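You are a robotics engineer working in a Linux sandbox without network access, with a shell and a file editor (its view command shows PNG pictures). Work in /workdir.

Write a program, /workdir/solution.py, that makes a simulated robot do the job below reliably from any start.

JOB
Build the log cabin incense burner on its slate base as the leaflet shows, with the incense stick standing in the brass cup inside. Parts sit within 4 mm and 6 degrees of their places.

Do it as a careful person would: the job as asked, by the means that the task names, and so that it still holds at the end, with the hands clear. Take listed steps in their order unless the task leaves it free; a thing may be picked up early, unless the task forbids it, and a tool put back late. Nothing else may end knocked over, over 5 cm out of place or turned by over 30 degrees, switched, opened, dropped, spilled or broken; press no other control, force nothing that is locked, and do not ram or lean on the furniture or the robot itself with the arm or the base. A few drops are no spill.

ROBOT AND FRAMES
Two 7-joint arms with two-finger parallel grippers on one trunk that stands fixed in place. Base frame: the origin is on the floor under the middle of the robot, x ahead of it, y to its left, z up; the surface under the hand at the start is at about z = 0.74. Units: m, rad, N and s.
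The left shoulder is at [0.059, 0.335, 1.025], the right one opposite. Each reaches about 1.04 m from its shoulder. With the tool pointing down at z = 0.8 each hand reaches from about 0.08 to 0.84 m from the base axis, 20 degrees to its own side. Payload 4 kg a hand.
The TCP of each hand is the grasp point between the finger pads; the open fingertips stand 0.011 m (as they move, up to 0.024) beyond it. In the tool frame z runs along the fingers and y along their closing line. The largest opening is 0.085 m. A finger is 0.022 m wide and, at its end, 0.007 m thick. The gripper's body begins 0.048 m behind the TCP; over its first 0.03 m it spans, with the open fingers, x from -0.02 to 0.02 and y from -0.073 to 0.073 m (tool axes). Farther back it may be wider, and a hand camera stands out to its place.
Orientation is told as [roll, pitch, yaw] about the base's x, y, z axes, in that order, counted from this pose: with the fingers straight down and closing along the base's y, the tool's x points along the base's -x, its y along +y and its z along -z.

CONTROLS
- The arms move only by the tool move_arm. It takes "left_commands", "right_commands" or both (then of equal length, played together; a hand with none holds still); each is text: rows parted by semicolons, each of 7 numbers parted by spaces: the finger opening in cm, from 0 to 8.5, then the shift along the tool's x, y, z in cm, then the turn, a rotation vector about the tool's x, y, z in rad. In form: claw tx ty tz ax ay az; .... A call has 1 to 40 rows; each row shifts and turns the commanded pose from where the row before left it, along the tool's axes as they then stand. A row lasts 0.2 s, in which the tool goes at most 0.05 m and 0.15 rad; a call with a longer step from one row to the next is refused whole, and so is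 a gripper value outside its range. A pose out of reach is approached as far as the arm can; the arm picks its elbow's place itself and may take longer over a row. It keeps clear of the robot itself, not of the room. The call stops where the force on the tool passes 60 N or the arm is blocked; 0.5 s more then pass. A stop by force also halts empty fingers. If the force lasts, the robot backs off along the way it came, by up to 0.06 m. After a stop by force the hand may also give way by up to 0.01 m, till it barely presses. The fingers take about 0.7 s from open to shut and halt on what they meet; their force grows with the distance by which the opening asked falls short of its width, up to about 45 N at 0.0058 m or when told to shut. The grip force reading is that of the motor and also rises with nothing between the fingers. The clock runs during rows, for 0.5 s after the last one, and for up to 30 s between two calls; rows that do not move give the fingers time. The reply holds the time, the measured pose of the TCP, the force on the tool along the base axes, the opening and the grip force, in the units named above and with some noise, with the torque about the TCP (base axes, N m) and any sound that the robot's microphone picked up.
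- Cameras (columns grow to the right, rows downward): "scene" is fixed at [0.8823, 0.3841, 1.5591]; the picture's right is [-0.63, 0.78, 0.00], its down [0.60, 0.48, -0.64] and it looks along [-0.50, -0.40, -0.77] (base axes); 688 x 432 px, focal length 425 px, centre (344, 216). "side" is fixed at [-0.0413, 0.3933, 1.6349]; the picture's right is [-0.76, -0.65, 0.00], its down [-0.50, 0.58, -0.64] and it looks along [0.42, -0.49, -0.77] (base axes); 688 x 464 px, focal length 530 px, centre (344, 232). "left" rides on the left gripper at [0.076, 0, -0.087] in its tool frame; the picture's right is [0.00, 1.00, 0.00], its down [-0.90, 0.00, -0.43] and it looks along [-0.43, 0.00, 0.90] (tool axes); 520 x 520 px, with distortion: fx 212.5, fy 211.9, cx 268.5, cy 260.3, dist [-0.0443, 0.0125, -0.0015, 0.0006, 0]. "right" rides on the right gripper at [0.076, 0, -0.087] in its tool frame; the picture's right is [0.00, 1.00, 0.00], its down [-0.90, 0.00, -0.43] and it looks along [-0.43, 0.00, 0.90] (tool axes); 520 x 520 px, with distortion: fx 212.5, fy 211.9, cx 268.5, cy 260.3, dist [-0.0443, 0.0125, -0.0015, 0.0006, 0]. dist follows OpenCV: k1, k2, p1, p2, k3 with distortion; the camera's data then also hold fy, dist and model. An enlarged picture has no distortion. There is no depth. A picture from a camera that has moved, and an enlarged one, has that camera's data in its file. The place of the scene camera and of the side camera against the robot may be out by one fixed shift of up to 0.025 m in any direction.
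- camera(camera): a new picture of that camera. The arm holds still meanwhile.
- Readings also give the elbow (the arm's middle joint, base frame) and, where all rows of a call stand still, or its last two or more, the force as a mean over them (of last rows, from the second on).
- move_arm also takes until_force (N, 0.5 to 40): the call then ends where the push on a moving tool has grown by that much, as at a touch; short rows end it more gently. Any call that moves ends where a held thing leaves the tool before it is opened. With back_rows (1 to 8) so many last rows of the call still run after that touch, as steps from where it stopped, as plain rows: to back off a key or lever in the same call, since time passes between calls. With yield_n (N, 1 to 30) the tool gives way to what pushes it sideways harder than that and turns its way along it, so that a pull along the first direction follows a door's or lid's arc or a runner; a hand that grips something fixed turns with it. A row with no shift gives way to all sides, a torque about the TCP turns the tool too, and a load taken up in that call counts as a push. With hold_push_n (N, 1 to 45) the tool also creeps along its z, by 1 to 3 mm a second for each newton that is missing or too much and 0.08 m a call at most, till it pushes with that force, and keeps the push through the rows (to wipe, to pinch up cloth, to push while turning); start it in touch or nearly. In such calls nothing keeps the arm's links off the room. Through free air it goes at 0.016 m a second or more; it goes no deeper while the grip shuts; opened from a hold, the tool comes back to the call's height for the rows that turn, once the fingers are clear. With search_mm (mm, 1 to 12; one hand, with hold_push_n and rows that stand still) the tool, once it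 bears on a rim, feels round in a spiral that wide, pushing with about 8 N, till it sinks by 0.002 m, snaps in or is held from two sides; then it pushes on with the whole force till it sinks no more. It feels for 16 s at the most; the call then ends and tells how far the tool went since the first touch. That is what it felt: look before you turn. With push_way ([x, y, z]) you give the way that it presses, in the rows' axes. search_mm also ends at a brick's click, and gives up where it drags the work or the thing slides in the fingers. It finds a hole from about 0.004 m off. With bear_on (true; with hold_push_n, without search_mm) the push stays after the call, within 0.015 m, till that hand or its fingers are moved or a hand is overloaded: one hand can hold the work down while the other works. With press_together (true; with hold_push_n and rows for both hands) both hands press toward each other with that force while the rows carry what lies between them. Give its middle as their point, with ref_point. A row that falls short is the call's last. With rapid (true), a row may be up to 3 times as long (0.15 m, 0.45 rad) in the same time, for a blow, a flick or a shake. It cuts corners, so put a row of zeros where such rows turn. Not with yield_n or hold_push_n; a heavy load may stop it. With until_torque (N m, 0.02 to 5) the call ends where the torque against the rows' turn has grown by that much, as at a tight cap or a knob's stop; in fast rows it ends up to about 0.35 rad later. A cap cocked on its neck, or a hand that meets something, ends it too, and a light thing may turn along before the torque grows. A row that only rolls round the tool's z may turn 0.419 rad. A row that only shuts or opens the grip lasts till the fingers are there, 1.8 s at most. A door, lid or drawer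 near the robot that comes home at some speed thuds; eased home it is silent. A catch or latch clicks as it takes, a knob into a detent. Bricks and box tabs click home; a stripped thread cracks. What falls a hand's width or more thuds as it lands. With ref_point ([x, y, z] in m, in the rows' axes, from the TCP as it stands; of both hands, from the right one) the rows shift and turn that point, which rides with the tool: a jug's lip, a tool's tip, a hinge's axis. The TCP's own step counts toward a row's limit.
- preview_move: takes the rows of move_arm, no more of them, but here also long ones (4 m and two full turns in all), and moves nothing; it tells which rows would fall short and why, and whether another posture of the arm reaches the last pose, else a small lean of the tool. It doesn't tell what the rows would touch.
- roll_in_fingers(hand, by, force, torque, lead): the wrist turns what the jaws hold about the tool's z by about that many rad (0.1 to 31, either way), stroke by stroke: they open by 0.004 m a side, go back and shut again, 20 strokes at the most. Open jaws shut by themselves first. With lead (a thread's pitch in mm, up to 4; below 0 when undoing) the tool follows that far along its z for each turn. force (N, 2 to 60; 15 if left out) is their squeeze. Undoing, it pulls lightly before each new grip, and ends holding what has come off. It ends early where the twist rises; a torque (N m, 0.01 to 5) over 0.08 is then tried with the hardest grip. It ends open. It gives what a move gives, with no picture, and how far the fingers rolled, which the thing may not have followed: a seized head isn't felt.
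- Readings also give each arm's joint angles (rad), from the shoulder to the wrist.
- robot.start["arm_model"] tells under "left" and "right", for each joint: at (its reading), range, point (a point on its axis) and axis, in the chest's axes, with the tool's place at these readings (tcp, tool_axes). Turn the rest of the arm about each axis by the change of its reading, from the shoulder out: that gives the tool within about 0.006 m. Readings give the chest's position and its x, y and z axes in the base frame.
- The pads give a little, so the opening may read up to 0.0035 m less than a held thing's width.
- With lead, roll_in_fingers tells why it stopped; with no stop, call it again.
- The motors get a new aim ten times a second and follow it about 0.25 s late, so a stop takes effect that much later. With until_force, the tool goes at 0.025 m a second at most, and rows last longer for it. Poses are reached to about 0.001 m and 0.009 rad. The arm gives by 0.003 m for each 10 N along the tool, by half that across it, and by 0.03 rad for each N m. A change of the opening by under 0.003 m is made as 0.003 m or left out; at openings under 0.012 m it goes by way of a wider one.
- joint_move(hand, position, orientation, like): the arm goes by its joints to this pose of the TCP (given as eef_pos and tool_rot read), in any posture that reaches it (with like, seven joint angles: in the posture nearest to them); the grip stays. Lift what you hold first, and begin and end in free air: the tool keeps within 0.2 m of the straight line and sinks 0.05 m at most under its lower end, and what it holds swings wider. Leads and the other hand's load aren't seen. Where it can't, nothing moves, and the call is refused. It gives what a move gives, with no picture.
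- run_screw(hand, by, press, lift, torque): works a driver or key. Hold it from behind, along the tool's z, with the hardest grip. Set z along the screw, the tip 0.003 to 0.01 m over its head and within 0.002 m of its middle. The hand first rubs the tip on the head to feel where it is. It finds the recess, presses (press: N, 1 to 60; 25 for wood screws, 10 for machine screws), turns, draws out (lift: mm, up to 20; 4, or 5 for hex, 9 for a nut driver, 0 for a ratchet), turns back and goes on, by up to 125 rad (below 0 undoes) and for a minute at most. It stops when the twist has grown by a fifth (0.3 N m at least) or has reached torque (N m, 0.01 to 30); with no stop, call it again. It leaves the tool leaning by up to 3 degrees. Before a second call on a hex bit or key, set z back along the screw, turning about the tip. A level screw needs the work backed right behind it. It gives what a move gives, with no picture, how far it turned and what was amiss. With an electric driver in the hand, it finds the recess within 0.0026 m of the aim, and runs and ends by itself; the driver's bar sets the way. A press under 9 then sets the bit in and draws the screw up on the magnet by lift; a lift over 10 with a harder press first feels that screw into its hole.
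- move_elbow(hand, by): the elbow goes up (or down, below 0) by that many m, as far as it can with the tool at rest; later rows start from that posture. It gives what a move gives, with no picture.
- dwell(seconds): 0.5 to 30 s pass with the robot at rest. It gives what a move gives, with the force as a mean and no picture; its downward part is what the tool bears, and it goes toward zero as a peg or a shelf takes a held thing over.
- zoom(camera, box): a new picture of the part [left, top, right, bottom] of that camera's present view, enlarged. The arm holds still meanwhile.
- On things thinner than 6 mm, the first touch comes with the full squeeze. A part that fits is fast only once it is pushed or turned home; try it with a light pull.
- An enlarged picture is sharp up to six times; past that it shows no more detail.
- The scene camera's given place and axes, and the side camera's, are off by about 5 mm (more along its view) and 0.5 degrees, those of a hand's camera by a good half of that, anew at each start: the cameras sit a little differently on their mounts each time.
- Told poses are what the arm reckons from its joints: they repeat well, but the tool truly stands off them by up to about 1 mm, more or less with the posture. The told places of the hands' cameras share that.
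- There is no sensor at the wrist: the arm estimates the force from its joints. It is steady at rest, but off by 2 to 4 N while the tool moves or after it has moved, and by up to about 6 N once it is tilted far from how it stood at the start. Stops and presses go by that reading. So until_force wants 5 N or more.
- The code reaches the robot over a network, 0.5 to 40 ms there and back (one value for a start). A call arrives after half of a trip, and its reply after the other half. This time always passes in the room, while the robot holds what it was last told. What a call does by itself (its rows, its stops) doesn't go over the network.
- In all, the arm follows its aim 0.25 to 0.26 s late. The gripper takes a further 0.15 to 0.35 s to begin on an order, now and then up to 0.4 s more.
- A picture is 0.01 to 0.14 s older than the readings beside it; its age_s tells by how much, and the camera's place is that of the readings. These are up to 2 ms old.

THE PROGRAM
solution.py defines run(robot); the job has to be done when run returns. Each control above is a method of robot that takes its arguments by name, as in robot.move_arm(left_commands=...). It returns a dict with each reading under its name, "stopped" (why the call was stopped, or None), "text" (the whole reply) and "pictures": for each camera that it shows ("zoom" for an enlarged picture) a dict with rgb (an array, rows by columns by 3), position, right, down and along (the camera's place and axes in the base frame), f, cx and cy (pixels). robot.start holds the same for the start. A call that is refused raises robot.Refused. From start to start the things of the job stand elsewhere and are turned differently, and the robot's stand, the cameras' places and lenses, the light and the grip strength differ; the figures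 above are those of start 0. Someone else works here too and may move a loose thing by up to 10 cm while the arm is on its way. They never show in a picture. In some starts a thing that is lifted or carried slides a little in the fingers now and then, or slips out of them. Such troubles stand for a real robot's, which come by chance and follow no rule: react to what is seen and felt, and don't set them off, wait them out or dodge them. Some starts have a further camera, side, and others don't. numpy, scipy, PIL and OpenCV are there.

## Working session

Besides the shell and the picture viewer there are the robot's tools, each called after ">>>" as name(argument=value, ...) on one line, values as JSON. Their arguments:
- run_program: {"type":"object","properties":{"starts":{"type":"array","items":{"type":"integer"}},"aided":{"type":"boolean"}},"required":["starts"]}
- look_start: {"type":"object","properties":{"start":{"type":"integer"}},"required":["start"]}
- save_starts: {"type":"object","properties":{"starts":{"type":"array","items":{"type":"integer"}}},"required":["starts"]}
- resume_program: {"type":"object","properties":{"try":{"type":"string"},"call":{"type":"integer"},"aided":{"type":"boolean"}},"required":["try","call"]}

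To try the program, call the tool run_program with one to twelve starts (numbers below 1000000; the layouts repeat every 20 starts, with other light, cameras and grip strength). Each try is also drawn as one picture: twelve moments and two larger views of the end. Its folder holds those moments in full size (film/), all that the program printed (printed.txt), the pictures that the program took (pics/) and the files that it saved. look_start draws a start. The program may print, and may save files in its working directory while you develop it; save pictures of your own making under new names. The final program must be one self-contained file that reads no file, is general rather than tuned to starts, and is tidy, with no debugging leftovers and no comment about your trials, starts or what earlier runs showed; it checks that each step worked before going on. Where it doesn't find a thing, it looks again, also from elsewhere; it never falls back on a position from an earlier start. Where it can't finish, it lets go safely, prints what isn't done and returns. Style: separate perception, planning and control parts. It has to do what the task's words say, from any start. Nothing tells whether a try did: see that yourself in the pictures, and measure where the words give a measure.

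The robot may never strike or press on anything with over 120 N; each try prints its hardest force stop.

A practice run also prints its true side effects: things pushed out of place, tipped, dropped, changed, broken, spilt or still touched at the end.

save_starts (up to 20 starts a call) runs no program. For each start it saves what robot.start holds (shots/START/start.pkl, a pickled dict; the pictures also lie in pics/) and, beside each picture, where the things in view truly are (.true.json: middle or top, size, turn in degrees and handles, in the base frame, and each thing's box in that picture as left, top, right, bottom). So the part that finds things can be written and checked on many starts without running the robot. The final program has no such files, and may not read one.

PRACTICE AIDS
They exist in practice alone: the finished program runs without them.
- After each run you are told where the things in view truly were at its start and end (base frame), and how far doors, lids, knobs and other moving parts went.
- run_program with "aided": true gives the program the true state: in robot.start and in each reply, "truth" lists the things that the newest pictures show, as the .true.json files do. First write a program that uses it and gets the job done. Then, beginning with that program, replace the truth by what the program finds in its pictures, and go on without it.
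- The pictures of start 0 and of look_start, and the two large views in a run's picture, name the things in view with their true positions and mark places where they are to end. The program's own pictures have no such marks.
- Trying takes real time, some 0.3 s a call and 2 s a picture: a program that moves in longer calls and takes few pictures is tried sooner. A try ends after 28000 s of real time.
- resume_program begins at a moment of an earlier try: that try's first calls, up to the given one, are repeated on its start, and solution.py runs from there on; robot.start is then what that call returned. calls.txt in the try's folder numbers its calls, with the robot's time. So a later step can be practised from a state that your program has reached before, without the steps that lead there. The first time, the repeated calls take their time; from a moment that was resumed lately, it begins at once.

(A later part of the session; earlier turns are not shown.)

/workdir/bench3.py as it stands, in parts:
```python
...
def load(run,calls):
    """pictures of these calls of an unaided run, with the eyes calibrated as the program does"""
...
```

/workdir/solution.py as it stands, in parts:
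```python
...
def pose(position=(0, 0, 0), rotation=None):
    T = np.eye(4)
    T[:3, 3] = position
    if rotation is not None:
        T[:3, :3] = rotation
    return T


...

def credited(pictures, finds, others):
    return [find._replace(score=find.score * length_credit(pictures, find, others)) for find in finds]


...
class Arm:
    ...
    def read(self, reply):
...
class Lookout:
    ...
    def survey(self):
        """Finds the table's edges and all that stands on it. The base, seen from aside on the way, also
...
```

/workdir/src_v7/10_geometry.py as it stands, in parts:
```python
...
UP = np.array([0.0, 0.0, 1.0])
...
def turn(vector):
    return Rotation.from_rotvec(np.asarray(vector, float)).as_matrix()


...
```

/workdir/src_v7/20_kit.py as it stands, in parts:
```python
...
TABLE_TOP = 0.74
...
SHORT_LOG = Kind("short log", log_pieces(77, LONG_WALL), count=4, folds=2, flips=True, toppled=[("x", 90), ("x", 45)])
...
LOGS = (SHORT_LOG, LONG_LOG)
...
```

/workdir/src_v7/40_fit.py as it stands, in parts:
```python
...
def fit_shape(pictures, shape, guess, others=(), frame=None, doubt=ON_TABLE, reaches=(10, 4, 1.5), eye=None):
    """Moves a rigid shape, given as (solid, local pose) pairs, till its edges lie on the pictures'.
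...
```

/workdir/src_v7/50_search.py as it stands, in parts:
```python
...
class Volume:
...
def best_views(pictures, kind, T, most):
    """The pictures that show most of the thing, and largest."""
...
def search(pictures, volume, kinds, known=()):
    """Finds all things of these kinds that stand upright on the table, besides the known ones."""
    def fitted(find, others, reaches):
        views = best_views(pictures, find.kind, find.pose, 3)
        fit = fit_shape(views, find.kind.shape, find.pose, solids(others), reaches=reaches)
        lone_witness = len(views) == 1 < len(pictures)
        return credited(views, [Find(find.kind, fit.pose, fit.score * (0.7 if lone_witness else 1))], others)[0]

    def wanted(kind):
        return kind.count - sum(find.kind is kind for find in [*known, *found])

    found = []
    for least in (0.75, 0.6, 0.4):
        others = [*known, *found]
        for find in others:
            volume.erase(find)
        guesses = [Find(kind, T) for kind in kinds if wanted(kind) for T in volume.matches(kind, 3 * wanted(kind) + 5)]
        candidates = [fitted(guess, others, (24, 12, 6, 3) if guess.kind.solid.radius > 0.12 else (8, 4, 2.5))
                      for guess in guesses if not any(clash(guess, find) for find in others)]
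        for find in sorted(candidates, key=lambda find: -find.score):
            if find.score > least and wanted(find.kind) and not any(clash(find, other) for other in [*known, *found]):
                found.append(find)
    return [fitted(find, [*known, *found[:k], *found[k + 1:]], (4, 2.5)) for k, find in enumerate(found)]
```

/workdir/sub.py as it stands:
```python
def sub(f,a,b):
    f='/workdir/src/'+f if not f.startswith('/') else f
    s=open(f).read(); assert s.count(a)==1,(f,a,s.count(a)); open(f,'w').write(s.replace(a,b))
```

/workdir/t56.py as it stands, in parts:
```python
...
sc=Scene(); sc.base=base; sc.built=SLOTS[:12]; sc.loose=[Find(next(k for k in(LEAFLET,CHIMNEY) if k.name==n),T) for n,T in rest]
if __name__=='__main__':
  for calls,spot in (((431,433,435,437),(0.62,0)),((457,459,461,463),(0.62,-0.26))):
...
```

View /tmp/m.png

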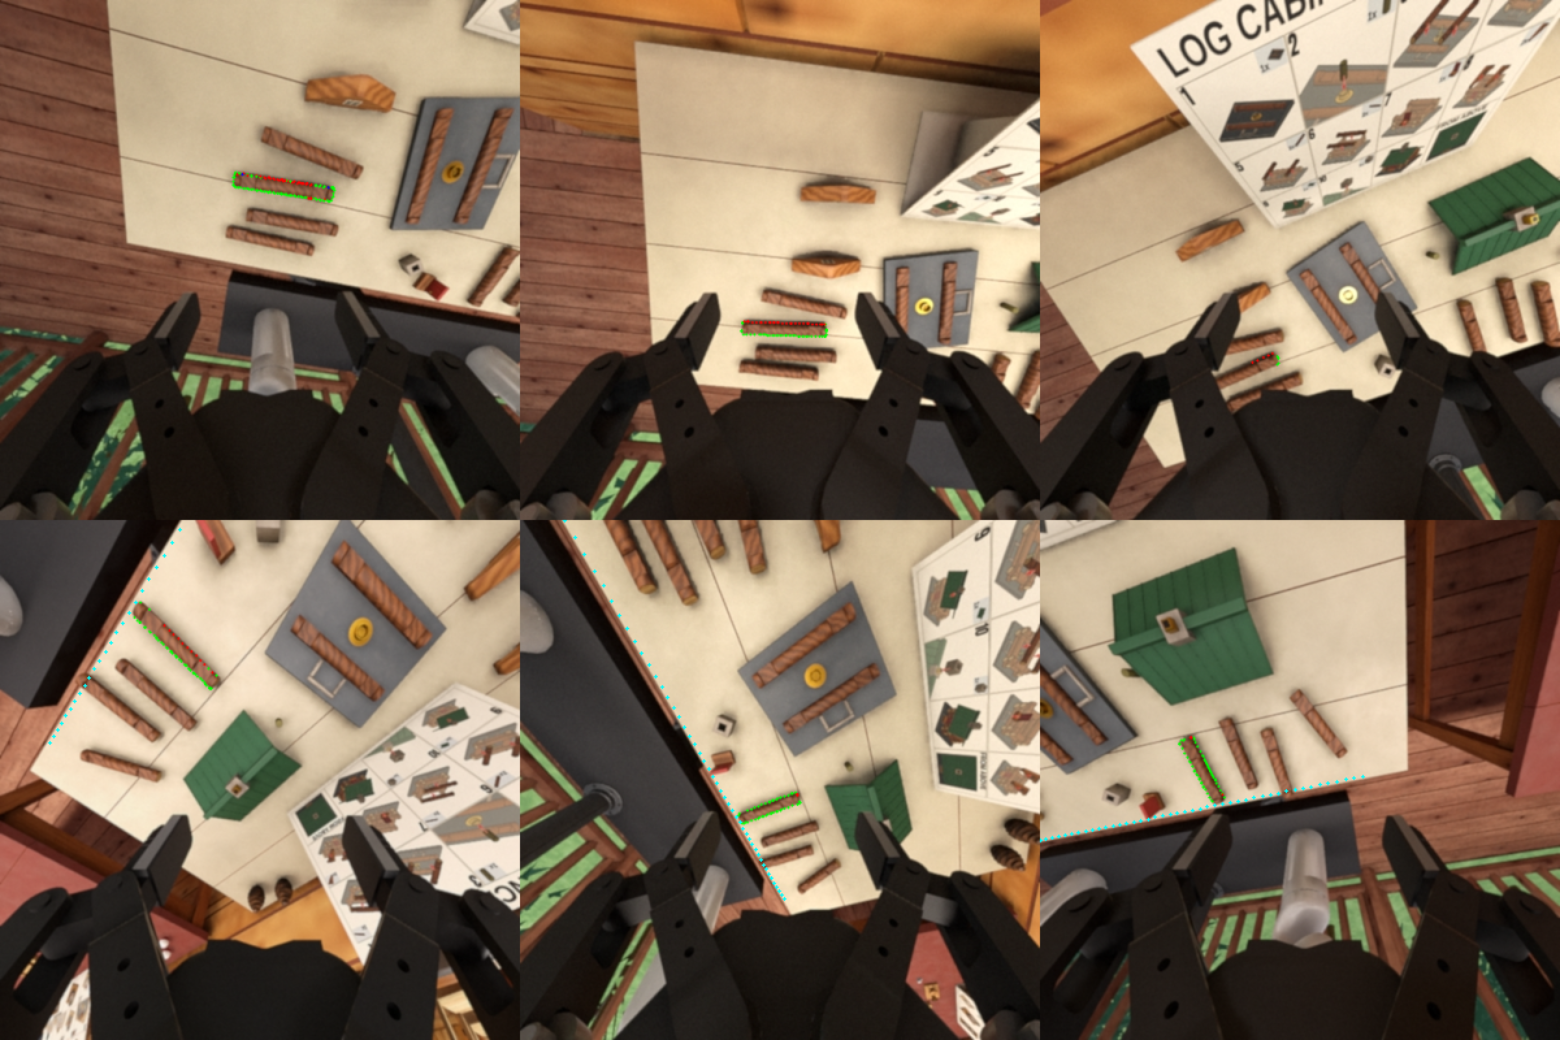

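```bash
cd /workdir; ls runs/030_start126/pics | head -24; ls runs/030_start126/pics | wc -l; cat devtail.py | head -50; cat src/30_pictures.py src/40_fit.py
```

```text
000_left.json
000_left.png
000_right.json
000_right.png
000_scene.json
000_scene.png
000_side.json
000_side.png
004_zoom.json
004_zoom.png
006_zoom.json
006_zoom.png
009_zoom.json
009_zoom.png
011_zoom.json
011_zoom.png
014_zoom.json
014_zoom.png
016_zoom.json
016_zoom.png
018_zoom.json
018_zoom.png
022_zoom.json
022_zoom.png
512


# ---- development wrapper ----
import pickle, time, json
class Logged:
    def __init__(self, robot):
        self._r = robot; self.Refused = robot.Refused; self.start = robot.start; self.log = []; self.truth = robot.start.get('truth')
        self.add('start', {}, robot.start); self.t0 = time.time(); self.now = 0
    def add(self, name, kw, r):
        c = dict(r); c['pictures'] = {k: {**p, 'rgb': cv2.imencode('.png', np.asarray(p['rgb']), [cv2.IMWRITE_PNG_COMPRESSION, 1])[1]} for k, p in r.get('pictures', {}).items()}
        self.log.append((name, kw, c))
        if r.get('truth') is not None: self.truth = r['truth']
        self.now = r.get('time_s', getattr(self, 'now', 0))
    def __getattr__(self, name):
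        def call(**kw):
            r = getattr(self._r, name)(**kw); self.add(name, kw, r); return r
        return call
def run(robot):
    global LOG
    LOG = Logged(robot)
    try: main(LOG)
    finally:
        pickle.dump(LOG.log, open('log.pkl', 'wb')); print('END t=%.0f real=%.0f cpu=%.0f calls=%d' % (LOG.now, time.time() - LOG.t0, time.process_time(), len(LOG.log) - 1))


# ---------------------------------------------------------------------------
# Perception: pictures and colours
# ---------------------------------------------------------------------------

# Colours as log ratios to the table's own. For each material: its range of lightness, then
# red minus green (dark end, light end, spread) and blue minus green (the same).
COLOURS = np.array([
    [-0.80, 0.35, 0.035, -0.015, 0.014, -0.045, 0.02, 0.017],
    [-1.70, -0.30, 0.51, 0.28, 0.055, -0.43, -0.11, 0.105],
    [-1.20, -0.20, -0.10, -0.08, 0.022, 0.16, 0.15, 0.026],
    [-1.70, -0.35, -0.54, -0.40, 0.070, -0.33, -0.07, 0.065],
    [-1.80, -0.35, 1.13, 0.62, 0.125, -0.20, 0.10, 0.075],
    [-1.90, -0.35, 0.10, 0.00, 0.035, -0.52, -0.36, 0.080],
    [-1.05, 0.40, 0.08, -0.025, 0.022, -0.045, 0.105, 0.026],
    [-2.20, 0.20, 0.53, 0.05, 0.090, -1.80, -0.62, 0.230],
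    [-3.50, -1.25, 0.08, 0.00, 0.040, -0.02, 0.05, 0.050]], np.float32)
DARK_LEVEL = 6.0
WORK_AREA = np.array([[0.1, -0.8], [1.1, 0.8]])


def likelihoods(rgb, white):
    """How likely each material (first axis) is to show these colours."""
    level = (rgb / white).max(-1, keepdims=True)
    clipped = (rgb > 244) & (rgb.min(-1, keepdims=True) < 250)
    rgb = np.where(clipped, np.maximum(rgb, white * level), rgb)
    logs = np.log((rgb + DARK_LEVEL) / (white + DARK_LEVEL)).astype(np.float32)
    light, red, blue = logs.mean(-1), logs[..., 0] - logs[..., 1], logs[..., 2] - logs[..., 1]
    grain = (1.2 / (rgb.mean(-1) + DARK_LEVEL)).astype(np.float32) ** 2
    grain += (0.05 * np.minimum(light + 0.6, 0)) ** 2
    odds = []
    for dark, bright, red0, red1, red_spread, blue0, blue1, blue_spread in COLOURS:
        inside = np.clip(light, dark, bright)
        share = (inside - dark) / (bright - dark)
        red_var, blue_var = red_spread ** 2 + grain, blue_spread ** 2 + grain
        misfit = ((red - red0 - share * (red1 - red0)) ** 2 / red_var
                  + (blue - blue0 - share * (blue1 - blue0)) ** 2 / blue_var
                  + ((light - inside) / np.where(light > bright, 0.15, 0.3)) ** 2)
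        odds.append((1 + misfit / 8) ** -5 / np.sqrt(red_var * blue_var) / (bright - dark))
    return np.array(odds)


def camera_pose(data):
    u, _, vt = np.linalg.svd(np.c_[data["right"], data["down"], data["along"]])
    return pose(data["position"], u @ vt)


class Eye:
    """What is known of one hand's camera: its mount, the mount's error, and the table's colour and outline."""

    def __init__(self, data, reading):
        self.lens = data
        self.mount = inverse(reading) @ camera_pose(data)
        self.pairs = [(reading, camera_pose(data))]
        self.offset = np.zeros(3)
        self.error = np.zeros(6)
        self.white = np.full(3, 200.0)
        self.table = WORK_AREA

    def compare(self, data, reading):
        """The camera's told places stand off the tool's readings by a small fixed shift, which the wrist's
        turns tell apart from the mount."""
        self.pairs.append((reading, camera_pose(data)))
        rows = [np.c_[tool[:3, :3], np.eye(3)] for tool, _ in self.pairs] + [0.2 * np.eye(6)[3:]]
        gaps = [camera[:3, 3] - tool[:3, 3] for tool, camera in self.pairs] + [np.zeros(3)]
        self.mount[:3, 3], self.offset = np.split(np.linalg.lstsq(np.vstack(rows), np.hstack(gaps), rcond=None)[0], 2)

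    def correction(self):
        return nudged(np.eye(4), self.error)


class Picture:
    """An undistorted picture from a hand's camera."""

    def __init__(self, data, eye, gap):
        self.rgb = np.asarray(data["rgb"], np.float32)
        self.eye = eye
        self.told = camera_pose(data)
        self.f = data["f"]
        self.centre = np.array([data["cx"], data["cy"]])
        self.tool = self.told @ inverse(eye.mount)
        self.hand = (hand_solid(round(gap / MM) - 2, False), self.tool)

    @property
    def camera(self):
        return self.told @ self.eye.correction()

    def project(self, points):
        local = apply(inverse(self.camera), points)
        return local[..., :2] / np.maximum(local[..., 2:], 1e-3) * self.f + self.centre

    def rays(self, pixels):
        flat = (pixels - self.centre) / self.f
        return unit(np.c_[flat, np.ones(len(flat))]) @ self.camera[:3, :3].T

    def expect(self, bodies, pixels):
        """What should show at these pixels, as `cast_all` tells it; beyond the table's edge it is the floor."""
        origin, rays = self.camera[:3, 3], self.rays(pixels)
        depth, normal, material, which = cast_all(bodies, origin, rays)
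        ground = origin[:2] + rays[:, :2] * (TABLE_TOP - origin[2]) / np.minimum(rays[:, 2:], -1e-3)
        low, high = self.eye.table
        material[(which < 0) & ((ground < low + 0.004) | (ground > high - 0.004)).any(1)] = FLOOR
        return depth, normal, material, which

    @property
    def grid(self):
        """The middles of the picture's blocks of 3 by 3 pixels."""
        height, width = self.rgb.shape[:2]
        return np.stack(np.meshgrid(np.arange(0, width, 3), np.arange(0, height, 3)), -1).reshape(-1, 2) + 1.5

    def spread(self, values):
        """An image of the picture's size from a value for each point of the grid."""
        height, width = self.rgb.shape[:2]
        small = values.reshape(-1, (width + 2) // 3).astype(np.float32)
        return cv2.resize(small, None, fx=3, fy=3, interpolation=cv2.INTER_NEAREST)[:height, :width]

    def holds(self, pixels, margin=3):
        return ((pixels > margin) & (pixels < np.array(self.rgb.shape[1::-1]) - margin)).all(-1)

    def sample(self, pixels, image=None):
        """Values of the picture (or of an image of its size) at a 2-d array of pixel places."""
        at = (pixels - 0.5).astype(np.float32)
        image = self.rgb if image is None else image
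        return cv2.remap(image, at, None, cv2.INTER_LINEAR, borderMode=cv2.BORDER_REPLICATE)

    def clear_of_hand(self):
        """An image that is 1 where the hand's own fingers do not hide the view."""
        mask = np.ones(self.rgb.shape[:2], np.float32)
        for piece in self.hand[0].pieces[2:]:
            corners = self.project(apply(self.tool, piece.points)).clip(-9000, 9000)
            cv2.fillConvexPoly(mask, cv2.convexHull(corners.astype(np.int32)), 0)
        body = self.project(apply(self.tool, [(0.024, 0, -0.047)]))[0, 1]
        mask[max(int(body), 0):] = 0
        return mask

    def materials(self, rgb):
        odds = likelihoods(rgb, self.eye.white)
        return odds / (odds.sum(0) + 0.05)


def table_colour(picture):
    """The table's colour from a picture of its middle, even where a channel is clipped."""
    middle = itertools.product(np.linspace(0.42, 0.7, 50), np.linspace(-0.3, 0.3, 100), [TABLE_TOP])
    pixels = picture.project(np.array(list(middle)))[None]
    colours = picture.sample(pixels)[picture.holds(pixels) & (picture.sample(pixels, picture.clear_of_hand) > 0.5)]
    light = colours.mean(1)
    lit = colours[light > 0.8 * np.percentile(light, 80)]
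    weakest = np.median(lit, 0).argmin()
    whole = lit[lit.max(1) < 250]
    if len(whole) < 0.02 * len(lit):
        return np.median(lit, 0)
    tint = np.median(whole / whole[:, weakest, None], 0)
    return tint * np.median(lit[:, weakest])


# ---------------------------------------------------------------------------
# Perception: fitting a shape's edges to pictures
# ---------------------------------------------------------------------------

ON_TABLE = np.array([0.03, 0.03, 0.0003, 0.001, 0.001, 0.3])
MOUNT_DOUBT = np.array([0.003, 0.003, 0.005, 0.005, 0.005, 0.005])
# The tints of the light: as on the open table, and bluer in the hand's shade.
LIGHTS = np.array([[1.0, 1.0, 1.0], [0.93, 1.0, 1.07]])
Fit = collections.namedtuple("Fit", "pose score seen doubt")


def outline(picture, bodies, others, most):
    """Points on the edges of (solid, pose) pairs that the picture should show.

    Gives their places, pixels and normals in the picture, the materials on the two sides and how
    clear an edge to expect (1 where the material changes).
    """
    origin = picture.camera[:3, 3]
    starts, ends, owners = [], [], []
    for k, (solid, T) in enumerate(bodies):
        towards = apply(inverse(T), origin) - solid.edges.mean(1)
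        front = np.einsum("efi,ei->ef", solid.edge_faces, towards) > 0
        sharp = (solid.edge_faces[:, 0] * solid.edge_faces[:, 1]).sum(1) < 0.75
        edges = apply(T, solid.edges[(front[:, 0] != front[:, 1]) | (front.all(1) & sharp)])
        starts.append(edges[:, 0])
        ends.append(edges[:, 1])
        owners.append(np.full(len(edges), k))
    starts, ends, owners = np.vstack(starts), np.vstack(ends), np.concatenate(owners)
    lengths = np.linalg.norm(np.cross(ends - starts, unit(starts - origin)), axis=1)
    run = np.r_[0, np.cumsum(lengths)]
    pixel = distance(picture.camera, bodies[0][1]) / picture.f
    spacing = max(4 * pixel, run[-1] / (8 * most))
    along = np.arange(spacing / 2, run[-1], spacing)
    edge = np.searchsorted(run, along) - 1
    way = ends[edge] - starts[edge]
    points = starts[edge] + way * ((along - run[edge]) / lengths[edge])[:, None]
    keep = np.flatnonzero(picture.holds(picture.project(points), 6))
    keep = keep[::len(keep) // (3 * most) + 1]
    points, way, owners = points[keep], way[keep], owners[edge[keep]]
    for k, (solid, T) in enumerate(bodies):
        mine = np.flatnonzero(owners == k)
        owners[mine[solid.clearance(apply(inverse(T), points[mine])) < -0.3 * MM]] = -1
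    points, way = points[owners >= 0], way[owners >= 0]
    pixels = picture.project(points)
    normals = unit(picture.project(points + MM * unit(way)) - pixels)[:, ::-1] * [-1, 1]

    scene = [*bodies, *others, picture.hand]
    offset = max(1.5, 0.5 * MM / pixel)
    sides = picture.expect(scene, np.vstack([pixels - offset * normals, pixels + offset * normals]))
    depth, face, material, which = (a.reshape(2, len(points), *a.shape[1:]) for a in sides)
    reach = np.linalg.norm(points - origin, axis=1)
    nearest = which[depth.argmin(0), np.arange(len(points))]
    shown = ((depth.max(0) > reach - 2 * MM) & (np.abs(depth.min(0) - reach) < 10 * MM)
             & (nearest < len(bodies)) & (which != len(scene) - 1).all(0))
    step = np.minimum(depth.max(0), 9) - np.minimum(depth.min(0), 9) > 12 * MM
    crease = (face[0] * face[1]).sum(1) < 0.75
    floor = (material == FLOOR).any(0)
    clarity = np.select([floor, material[0] != material[1], step, crease], [0.4, 1.0, 0.4, 0.2], 0.0) * shown
    keep = clarity > 0
    return points[keep], pixels[keep], normals[keep], material[:, keep], clarity[keep]


def suitability(profile, materials, white):
    """For each place on each profile of colours: how well those before and after it suit the two materials."""
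    rows = np.arange(len(profile))
    odds = likelihoods(profile, white)
    odds[OLIVE] += odds[BLACK]  # in the fingers' shade the stick loses its colour
    odds = np.concatenate([np.sqrt(odds / (odds.max(0) + 0.02)), np.full_like(odds[:1], 0.7)])
    window = np.array([1, 1, 1, 0, 0, 0, 0, 0, 0]) / 3
    before = ndimage.correlate1d(odds[materials[0], rows], window, axis=1, mode="nearest")
    after = ndimage.correlate1d(odds[materials[1], rows], window[::-1], axis=1, mode="nearest")
    return (0.03 + before) * (0.03 + after)


def edges_across(picture, pixels, normals, materials, reach):
    """The four likeliest edges within reach (in pixels) of each point: offsets and weights."""
    count, half = len(pixels), 20
    stride = np.maximum(1.0, reach / (half - 4))
    steps = np.arange(-half, half + 1)
    across = (stride[:, None] * steps)[:, :, None, None] * normals[:, None, None]
    beside = np.linspace(-2.4, 2.4, 4)[:, None] * (normals[:, ::-1] * [-1, 1])[:, None, None]
    grid = pixels[:, None, None] + across + beside
    profile = picture.sample(grid.reshape(count, -1, 2)).reshape(count, len(steps), -1, 3).mean(2)
    slope = np.linalg.norm(ndimage.gaussian_filter1d(profile, 0.9, axis=1, order=1), axis=2)
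    contrast = slope / (ndimage.uniform_filter1d(profile.mean(2), 5, axis=1) + 20)

    rows = np.arange(count)
    suits = np.max([suitability(profile, materials, picture.eye.white * tint) for tint in LIGHTS], 0)
    weight = suits * contrast ** 2 / (contrast ** 2 + 0.06 ** 2) * np.sqrt(slope / (slope.max(1, keepdims=True) + 1e-6))
    weight *= (slope >= np.roll(slope, 1, 1)) & (slope > np.roll(slope, -1, 1)) & (np.abs(steps) < half - 2)

    best = np.clip(np.argsort(-weight, axis=1)[:, :4], 1, 2 * half - 1)
    left, peak, right = (slope[rows[:, None], best + k] for k in (-1, 0, 1))
    fine = np.clip(0.5 * (left - right) / np.minimum(left - 2 * peak + right, -1e-3), -0.5, 0.5)
    return (steps[best] + fine) * stride[:, None], weight[rows[:, None], best]


def edge_evidence(picture, bodies, others, reach, most):
    """Edge points with the direction in which the picture fixes each, and candidate offsets in m."""
    points, pixels, normals, materials, clarity = outline(picture, bodies, others, most)
    if len(points) < 4:
        return None
    camera = picture.camera
    local = apply(inverse(camera), points)
    gradient = np.c_[normals, -(normals * local[:, :2]).sum(1) / local[:, 2]]
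    pixel = local[:, 2] / picture.f / np.linalg.norm(gradient, axis=1)
    offsets, weights = edges_across(picture, pixels, normals, materials, reach / pixel)
    share = np.full(len(points), min(1.0, 60 / clarity.sum()))
    return dict(points=points, ways=unit(gradient) @ camera[:3, :3].T, offsets=offsets * pixel[:, None],
                weights=weights, pixel=pixel, clarity=clarity, share=share,
                camera=np.c_[-unit(gradient), -np.cross(local, unit(gradient))])


def fit_shape(pictures, shape, guess, others=(), frame=None, doubt=ON_TABLE, reaches=(10, 4, 1.5), eye=None):
    """Moves a rigid shape, given as (solid, local pose) pairs, till its edges lie on the pictures'.

    The guess is trusted as far as `doubt` says, along and about the axes of `frame`. With `eye`, that
    camera's mount is corrected as well. `seen` counts the points on clear edges that the pictures
    should show, and the score is the share of them that were found.
    """
    frame = pose(guess[:3, 3]) if frame is None else frame
    trust = 1 / np.r_[doubt, MOUNT_DOUBT if eye else np.full(6, 1e-7)] ** 2
    state = np.r_[np.zeros(6), eye.error if eye else np.zeros(6)]
    T = guess
    for reach in np.array(reaches) * MM:
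        bodies = [(solid, T @ local) for solid, local in shape]
        found = [edge_evidence(p, bodies, others, reach, 250 if reach > 5 * MM else 450) for p in pictures]
        found = [e for e in found if e]
        if not found:
            return Fit(guess, 0.0, 0.0, np.full(6, np.inf))
        e = {key: np.concatenate([f[key] for f in found]) for key in found[0]}
        ways = e["ways"] @ frame[:3, :3]
        arms = apply(inverse(frame), e["points"]) - state[:3]
        J = np.c_[ways, np.cross(arms, ways), e["camera"]]
        change = np.zeros(12)
        for blur in reach * np.array([0.5, 0.4, 0.3, 0.22, 0.16, 0.12]):
            sigma = np.sqrt(blur ** 2 + (0.2 * MM) ** 2 + (0.4 * e["pixel"]) ** 2)
            misses = e["offsets"] - (J @ change)[:, None]
            belief = e["weights"] * np.exp(-0.5 * (misses / sigma[:, None]) ** 2)
            belief /= belief.sum(1, keepdims=True) + 0.06
            weight = e["clarity"] * e["share"] / sigma ** 2
            information = (J.T * (weight * belief.sum(1))) @ J + np.diag(trust)
            pull = J.T @ (weight * (belief * misses).sum(1)) - trust * (state + change)
            change += np.linalg.solve(information, pull)
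        state += change
        T = frame @ nudged(np.eye(4), state[:6]) @ inverse(frame) @ guess
        if eye:
            eye.error = state[6:].copy()
    close = np.abs(e["offsets"] - (J @ change)[:, None]) < (0.6 * MM + e["pixel"])[:, None]
    met = np.minimum((e["weights"] * close).max(1) / 0.25, 1)
    counts = e["clarity"] ** 3
    spread = np.sqrt(np.diag(np.linalg.inv(information))[:6])
    return Fit(T, float(met @ counts / (counts.sum() + 3)), float(counts.sum()), spread)
```

```bash
cd /workdir; export OMP_NUM_THREADS=1; cat > replay.py <<'E'
"""replay(run): runs that try's own solution.py against its logged replies; gives (module namespace, robot)."""
import pickle,cv2,numpy as np,os
def replay(run,source=None):
    L=pickle.load(open(f'/workdir/runs/{run}/log.pkl','rb'))
    def unpack(r): return {**r,'pictures':{k:{**p,'rgb':cv2.imdecode(p['rgb'],1)} for k,p in r['pictures'].items()}}
    class R:
        Refused=type('Refused',(Exception,),{})
        start=unpack(L[0][2]); i=0
        def __getattr__(s,n):
            def call(**k):
                s.i+=1; assert L[s.i][0]==n,(s.i,n,L[s.i][0]); return unpack(L[s.i][2])
            return call
    src=open(source or f'/workdir/runs/{run}/solution.py').read().split('# ---- development wrapper')[0]
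    G={'__name__':'sol'}; exec(compile(src,'sol','exec'),G); return G,R()
E
cat > t66.py <<'E'
from replay import *
G,r=replay('030_start126')
old=G['credited']
def credited(pictures,finds,others):
    out=old(pictures,finds,others)
    for a,b in zip(finds,out):
        if a.kind in G['LOGS'] and np.hypot(a.pose[0,3]-.31,a.pose[1,3]+.16)<0.03: print(a.kind.name,(a.pose[:2,3]*1000).round(),round(a.score,2),round(b.score,2))
    return out
G['credited']=credited
b=G['Builder'](r); b.lookout.survey(); print(b.scene.table)
E
python3 t66.py
```

```text
long log [ 333. -158.] 0.76 0.0
long log [ 301. -159.] 0.91 0.72
short log [ 320. -158.] 0.86 0.0
short log [ 336. -158.] 0.7 0.0
short log [ 290. -160.] 0.85 0.0
long log [ 333. -158.] 0.76 0.0
long log [ 301. -159.] 0.91 0.72
long log [ 302. -159.] 0.87 0.7
short log [ 320. -158.] 0.86 0.0
short log [ 336. -158.] 0.7 0.0
short log [ 290. -160.] 0.85 0.0
long log [ 301. -159.] 0.9 0.72
[[ 0.22  -0.596]
 [ 0.928  0.692]]
```

```bash
cd /workdir; for d in runs/0{28,29,30}_*; do echo "$d $(grep -c '#30 REVIEW\|#31 REVIEW\|#32 REVIEW' $d/trace.txt) $(grep -c TROUBLE $d/trace.txt) $(grep -m1 'search [0-9]*s.*log' $d/trace.txt | grep -o ' 0\.[0-9][0-9] ' | sort | head -3 | tr -d '\n') $(grep END $d/printed.txt)"; done; ls shots | head -50 | tr '\n' ' '
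```

```text
runs/028_start100 0 1  0.65  0.71  0.79  END t=473 real=1078 cpu=67 calls=322
runs/028_start101 0 0  0.70  0.71  0.72  END t=430 real=950 cpu=58 calls=298
runs/028_start102 0 1  0.68  0.69  0.69  END t=510 real=1114 cpu=76 calls=340
runs/028_start103 0 1  0.72  0.72  0.86  END t=450 real=997 cpu=64 calls=313
runs/028_start104 0 1  0.71  0.74  0.76  END t=503 real=1069 cpu=82 calls=329
runs/028_start105 0 2  0.69  0.69  0.75  END t=571 real=1267 cpu=127 calls=359
runs/028_start106 0 0  0.42  0.70  0.81  END t=457 real=1019 cpu=68 calls=301
runs/028_start107 0 1  0.68  0.77  0.80  END t=498 real=1083 cpu=86 calls=331
runs/028_start108 0 0  0.80  0.85  0.90  END t=450 real=979 cpu=59 calls=298
runs/028_start109 0 3  0.70  0.77  0.79  END t=801 real=1641 cpu=181 calls=469
runs/028_start110 0 0  0.71  0.72  0.73  END t=426 real=934 cpu=56 calls=298
runs/028_start111 0 0  0.75  0.78  0.86  END t=454 real=976 cpu=69 calls=306
runs/029_start112 0 0  0.67  0.67  0.72  END t=423 real=899 cpu=60 calls=298
runs/029_start113 0 0  0.67  0.71  0.79  END t=428 real=895 cpu=60 calls=298
runs/029_start114 0 23  0.66  0.83  0.86  END t=1204 real=2167 cpu=260 calls=785
runs/029_start115 0 3  0.72  0.81  0.84  END t=647 real=1270 cpu=128 calls=406
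runs/029_start116 0 3  0.75  0.79  0.85  END t=822 real=1658 cpu=189 calls=468
runs/029_start117 0 0  0.64  0.78  0.80  END t=465 real=967 cpu=73 calls=306
runs/029_start118 0 0  0.73  0.73  0.77  END t=435 real=891 cpu=62 calls=299
runs/029_start119 0 1  0.79  0.80  0.82  END t=607 real=1199 cpu=109 calls=366
runs/029_start120 0 0  0.62  0.71  0.76  END t=469 real=967 cpu=76 calls=305
runs/029_start121 0 2  0.73  0.79  0.81  END t=638 real=1236 cpu=128 calls=380
runs/029_start122 0 2  0.62  0.66  0.68  END t=570 real=1101 cpu=90 calls=356
runs/029_start123 0 3  0.67  0.76  0.76  END t=665 real=1290 cpu=150 calls=408
runs/030_start114 0 0  0.86  0.86  0.88  END t=450 real=914 cpu=68 calls=299
runs/030_start124 0 0  0.78  0.79  0.79  END t=453 real=882 cpu=60 calls=298
runs/030_start125 0 120  0.64  0.68  0.69  END t=644 real=1175 cpu=90 calls=547
runs/030_start126 1 1  0.66  0.72  0.74  END t=989 real=1849 cpu=296 calls=541
runs/030_start127 0 3  0.73  0.75  0.78  END t=613 real=1306 cpu=158 calls=367
runs/030_start128 0 2  0.78  0.87  0.89  END t=622 real=1260 cpu=124 calls=379
runs/030_start129 0 1  0.80  0.81  0.84  END t=470 real=938 cpu=83 calls=319
runs/030_start130 0 4  0.72  0.76  0.78  END t=589 real=1189 cpu=130 calls=379
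runs/030_start131 0 1  0.82  0.83  0.84  END t=520 real=1123 cpu=102 calls=335
runs/030_start132 0 2  0.67  0.73  0.76  END t=636 real=1335 cpu=159 calls=380
runs/030_start133 0 0  0.79  0.81  0.86  END t=439 real=886 cpu=67 calls=298
runs/030_start134 0 2  0.78  0.81  0.85  END t=558 real=1125 cpu=118 calls=340
0 1 10 11 12 13 14 15 16 17 18 19 2 3 4 5 6 7 8 9 
```

```bash
cd /workdir; export OMP_NUM_THREADS=1; cat > t67.py <<'E'
from replay import *
import sys,json,glob,time
def survey(run):
    G,r=replay(run); got={}
    old=G['search']
    class Done(Exception): pass
    def search(pictures,volume,kinds,known=()):
        if len(kinds)>1: got.update(p=pictures,known=known); raise Done
        return old(pictures,volume,kinds,known)
    G['search']=search
    try: G['Builder'](r).lookout.survey()
    except Done: pass
    G['search']=old
    return G,got['p'],got['known']
if __name__=='__main__':
    G,W,known=survey('030_start126'); globals().update({k:v for k,v in G.items() if k[0]!='_'})
    for x in (0.305,0.312,0.316,0.320,0.324,0.33):
        T=pose((x,-0.16,TABLE_TOP),turn(np.radians(3)*UP))@SHORT_LOG.rests[0]
        views=best_views(W,SHORT_LOG,T,3)
        print(x,[(round(f.pose[0,3]*1000),round(f.score,2)) for f in (fit_shape(views,SHORT_LOG.shape,T,reaches=rs) for rs in ((8,4,2.5),(14,6,2.5),(20,8,4,2.5)))])
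E
python3 t67.py
```

```text
0.305 [(313, 0.9), (313, 0.91), (313, 0.91)]
0.312 [(313, 0.91), (313, 0.9), (313, 0.91)]
0.316 [(313, 0.9), (313, 0.9), (313, 0.91)]
0.32 [(313, 0.9), (313, 0.91), (313, 0.91)]
0.324 [(313, 0.91), (313, 0.9), (313, 0.91)]
0.33 [(321, 0.84), (313, 0.89), (313, 0.9)]
```

```bash
cd /workdir; export OMP_NUM_THREADS=1; cat > t68.py <<'E'
from t67 import *
for d in sys.argv[1:]:
    run=os.path.basename(d); G,W,known=survey(run); old=G['fit_shape']; res=[]
    leaf=[k for k in known if k.kind is G['LEAFLET']]
    for variant in (0,1):
        def fit_shape(views,shape,*a,**k):
            if variant and k.get('reaches')==(8,4,2.5) and any(shape is l.shape for l in G['LOGS']): k['reaches']=(14,6,2.5)
            return old(views,shape,*a,**k)
        G['fit_shape']=fit_shape
        res.append(G['search'](W,G['Volume'](W,G['WORK_AREA'],leaf),G['PARTS'],known))
    def only(a,b): return ['%s %s %.2f'%(f.kind.name,(f.pose[:2,3]*1000).round(),f.score) for f in a if not any(g.kind is f.kind and np.linalg.norm(g.pose[:2,3]-f.pose[:2,3])<0.002 for g in b)]
    print(run,len(res[0]),len(res[1]),only(*res),only(*res[::-1]),flush=True)
E
(python3 t68.py runs/028_* runs/030_start12* > /tmp/a.txt 2>&1 &) ; timeout 570 python3 t68.py runs/029_* runs/030_start13* runs/030_start114 > /tmp/b.txt 2>&1; cat /tmp/a.txt /tmp/b.txt
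```

```text
028_start100 14 14 [] []
028_start101 14 14 [] []
028_start102 14 14 [] []
028_start103 14 14 [] []
028_start104 14 14 [] []
028_start105 14 14 [] []
028_start106 14 14 ['short log [ 299. -321.] 0.88'] ['short log [ 294. -322.] 0.88']
028_start107 14 14 [] []
028_start108 14 14 [] []
028_start109 14 14 [] []
028_start110 14 14 [] []
028_start111 14 14 [] []
030_start124 14 14 [] []
030_start125 14 14 [] []
029_start112 14 14 [] []
029_start113 14 14 [] []
029_start114 14 14 [] []
029_start115 14 14 [] []
029_start116 14 14 [] []
029_start117 14 14 [] []
029_start118 14 14 [] []
029_start119 14 14 [] []
029_start120 14 14 [] []
029_start121 14 14 [] []
029_start122 14 14 [] []
029_start123 14 14 [] []
030_start130 14 14 [] []
030_start131 14 14 [] []
030_start132 14 14 [] []
```

```bash
sleep 100; cat /tmp/a.txt | tail -5; pgrep -f t68
```

```text
030_start124 14 14 [] []
030_start125 14 14 [] []
030_start126 13 14 ['long log [ 301. -159.] 0.72'] ['short log [ 313. -159.] 0.91', 'long log [408. 381.] 0.62']
030_start127 14 14 [] []
030_start128 14 14 [] []
11406
```

```bash
cd /workdir; pkill -f t68; python3 - <<'E'
from sub import sub
sub('50_search.py','''    def wanted(kind):
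        return kind.count''','''    def rough(kind):
        return (24, 12, 6, 3) if kind.solid.radius > 0.12 else (14, 6, 2.5) if kind in LOGS else (8, 4, 2.5)

    def wanted(kind):
        return kind.count''')
sub('50_search.py','''        candidates = [fitted(guess, others, (24, 12, 6, 3) if guess.kind.solid.radius > 0.12 else (8, 4, 2.5))
                      for guess in guesses if not any(clash(guess, find) for find in others)]
''','''        candidates = [fitted(guess, others, rough(guess.kind))
                      for guess in guesses if not any(clash(guess, find) for find in others)]
''')
E
./build.sh x_trace.py; export OMP_NUM_THREADS=1; timeout 500 python3 mock.py 5 2>&1 | tail -5
```

```text
2274 solution.py
placed gable err 0.4 0.2
placed roof err 0.7 0.3
placed chimney err 0.5 0.1
the cabin is built
END t=313 real=225 cpu=219 calls=293
```

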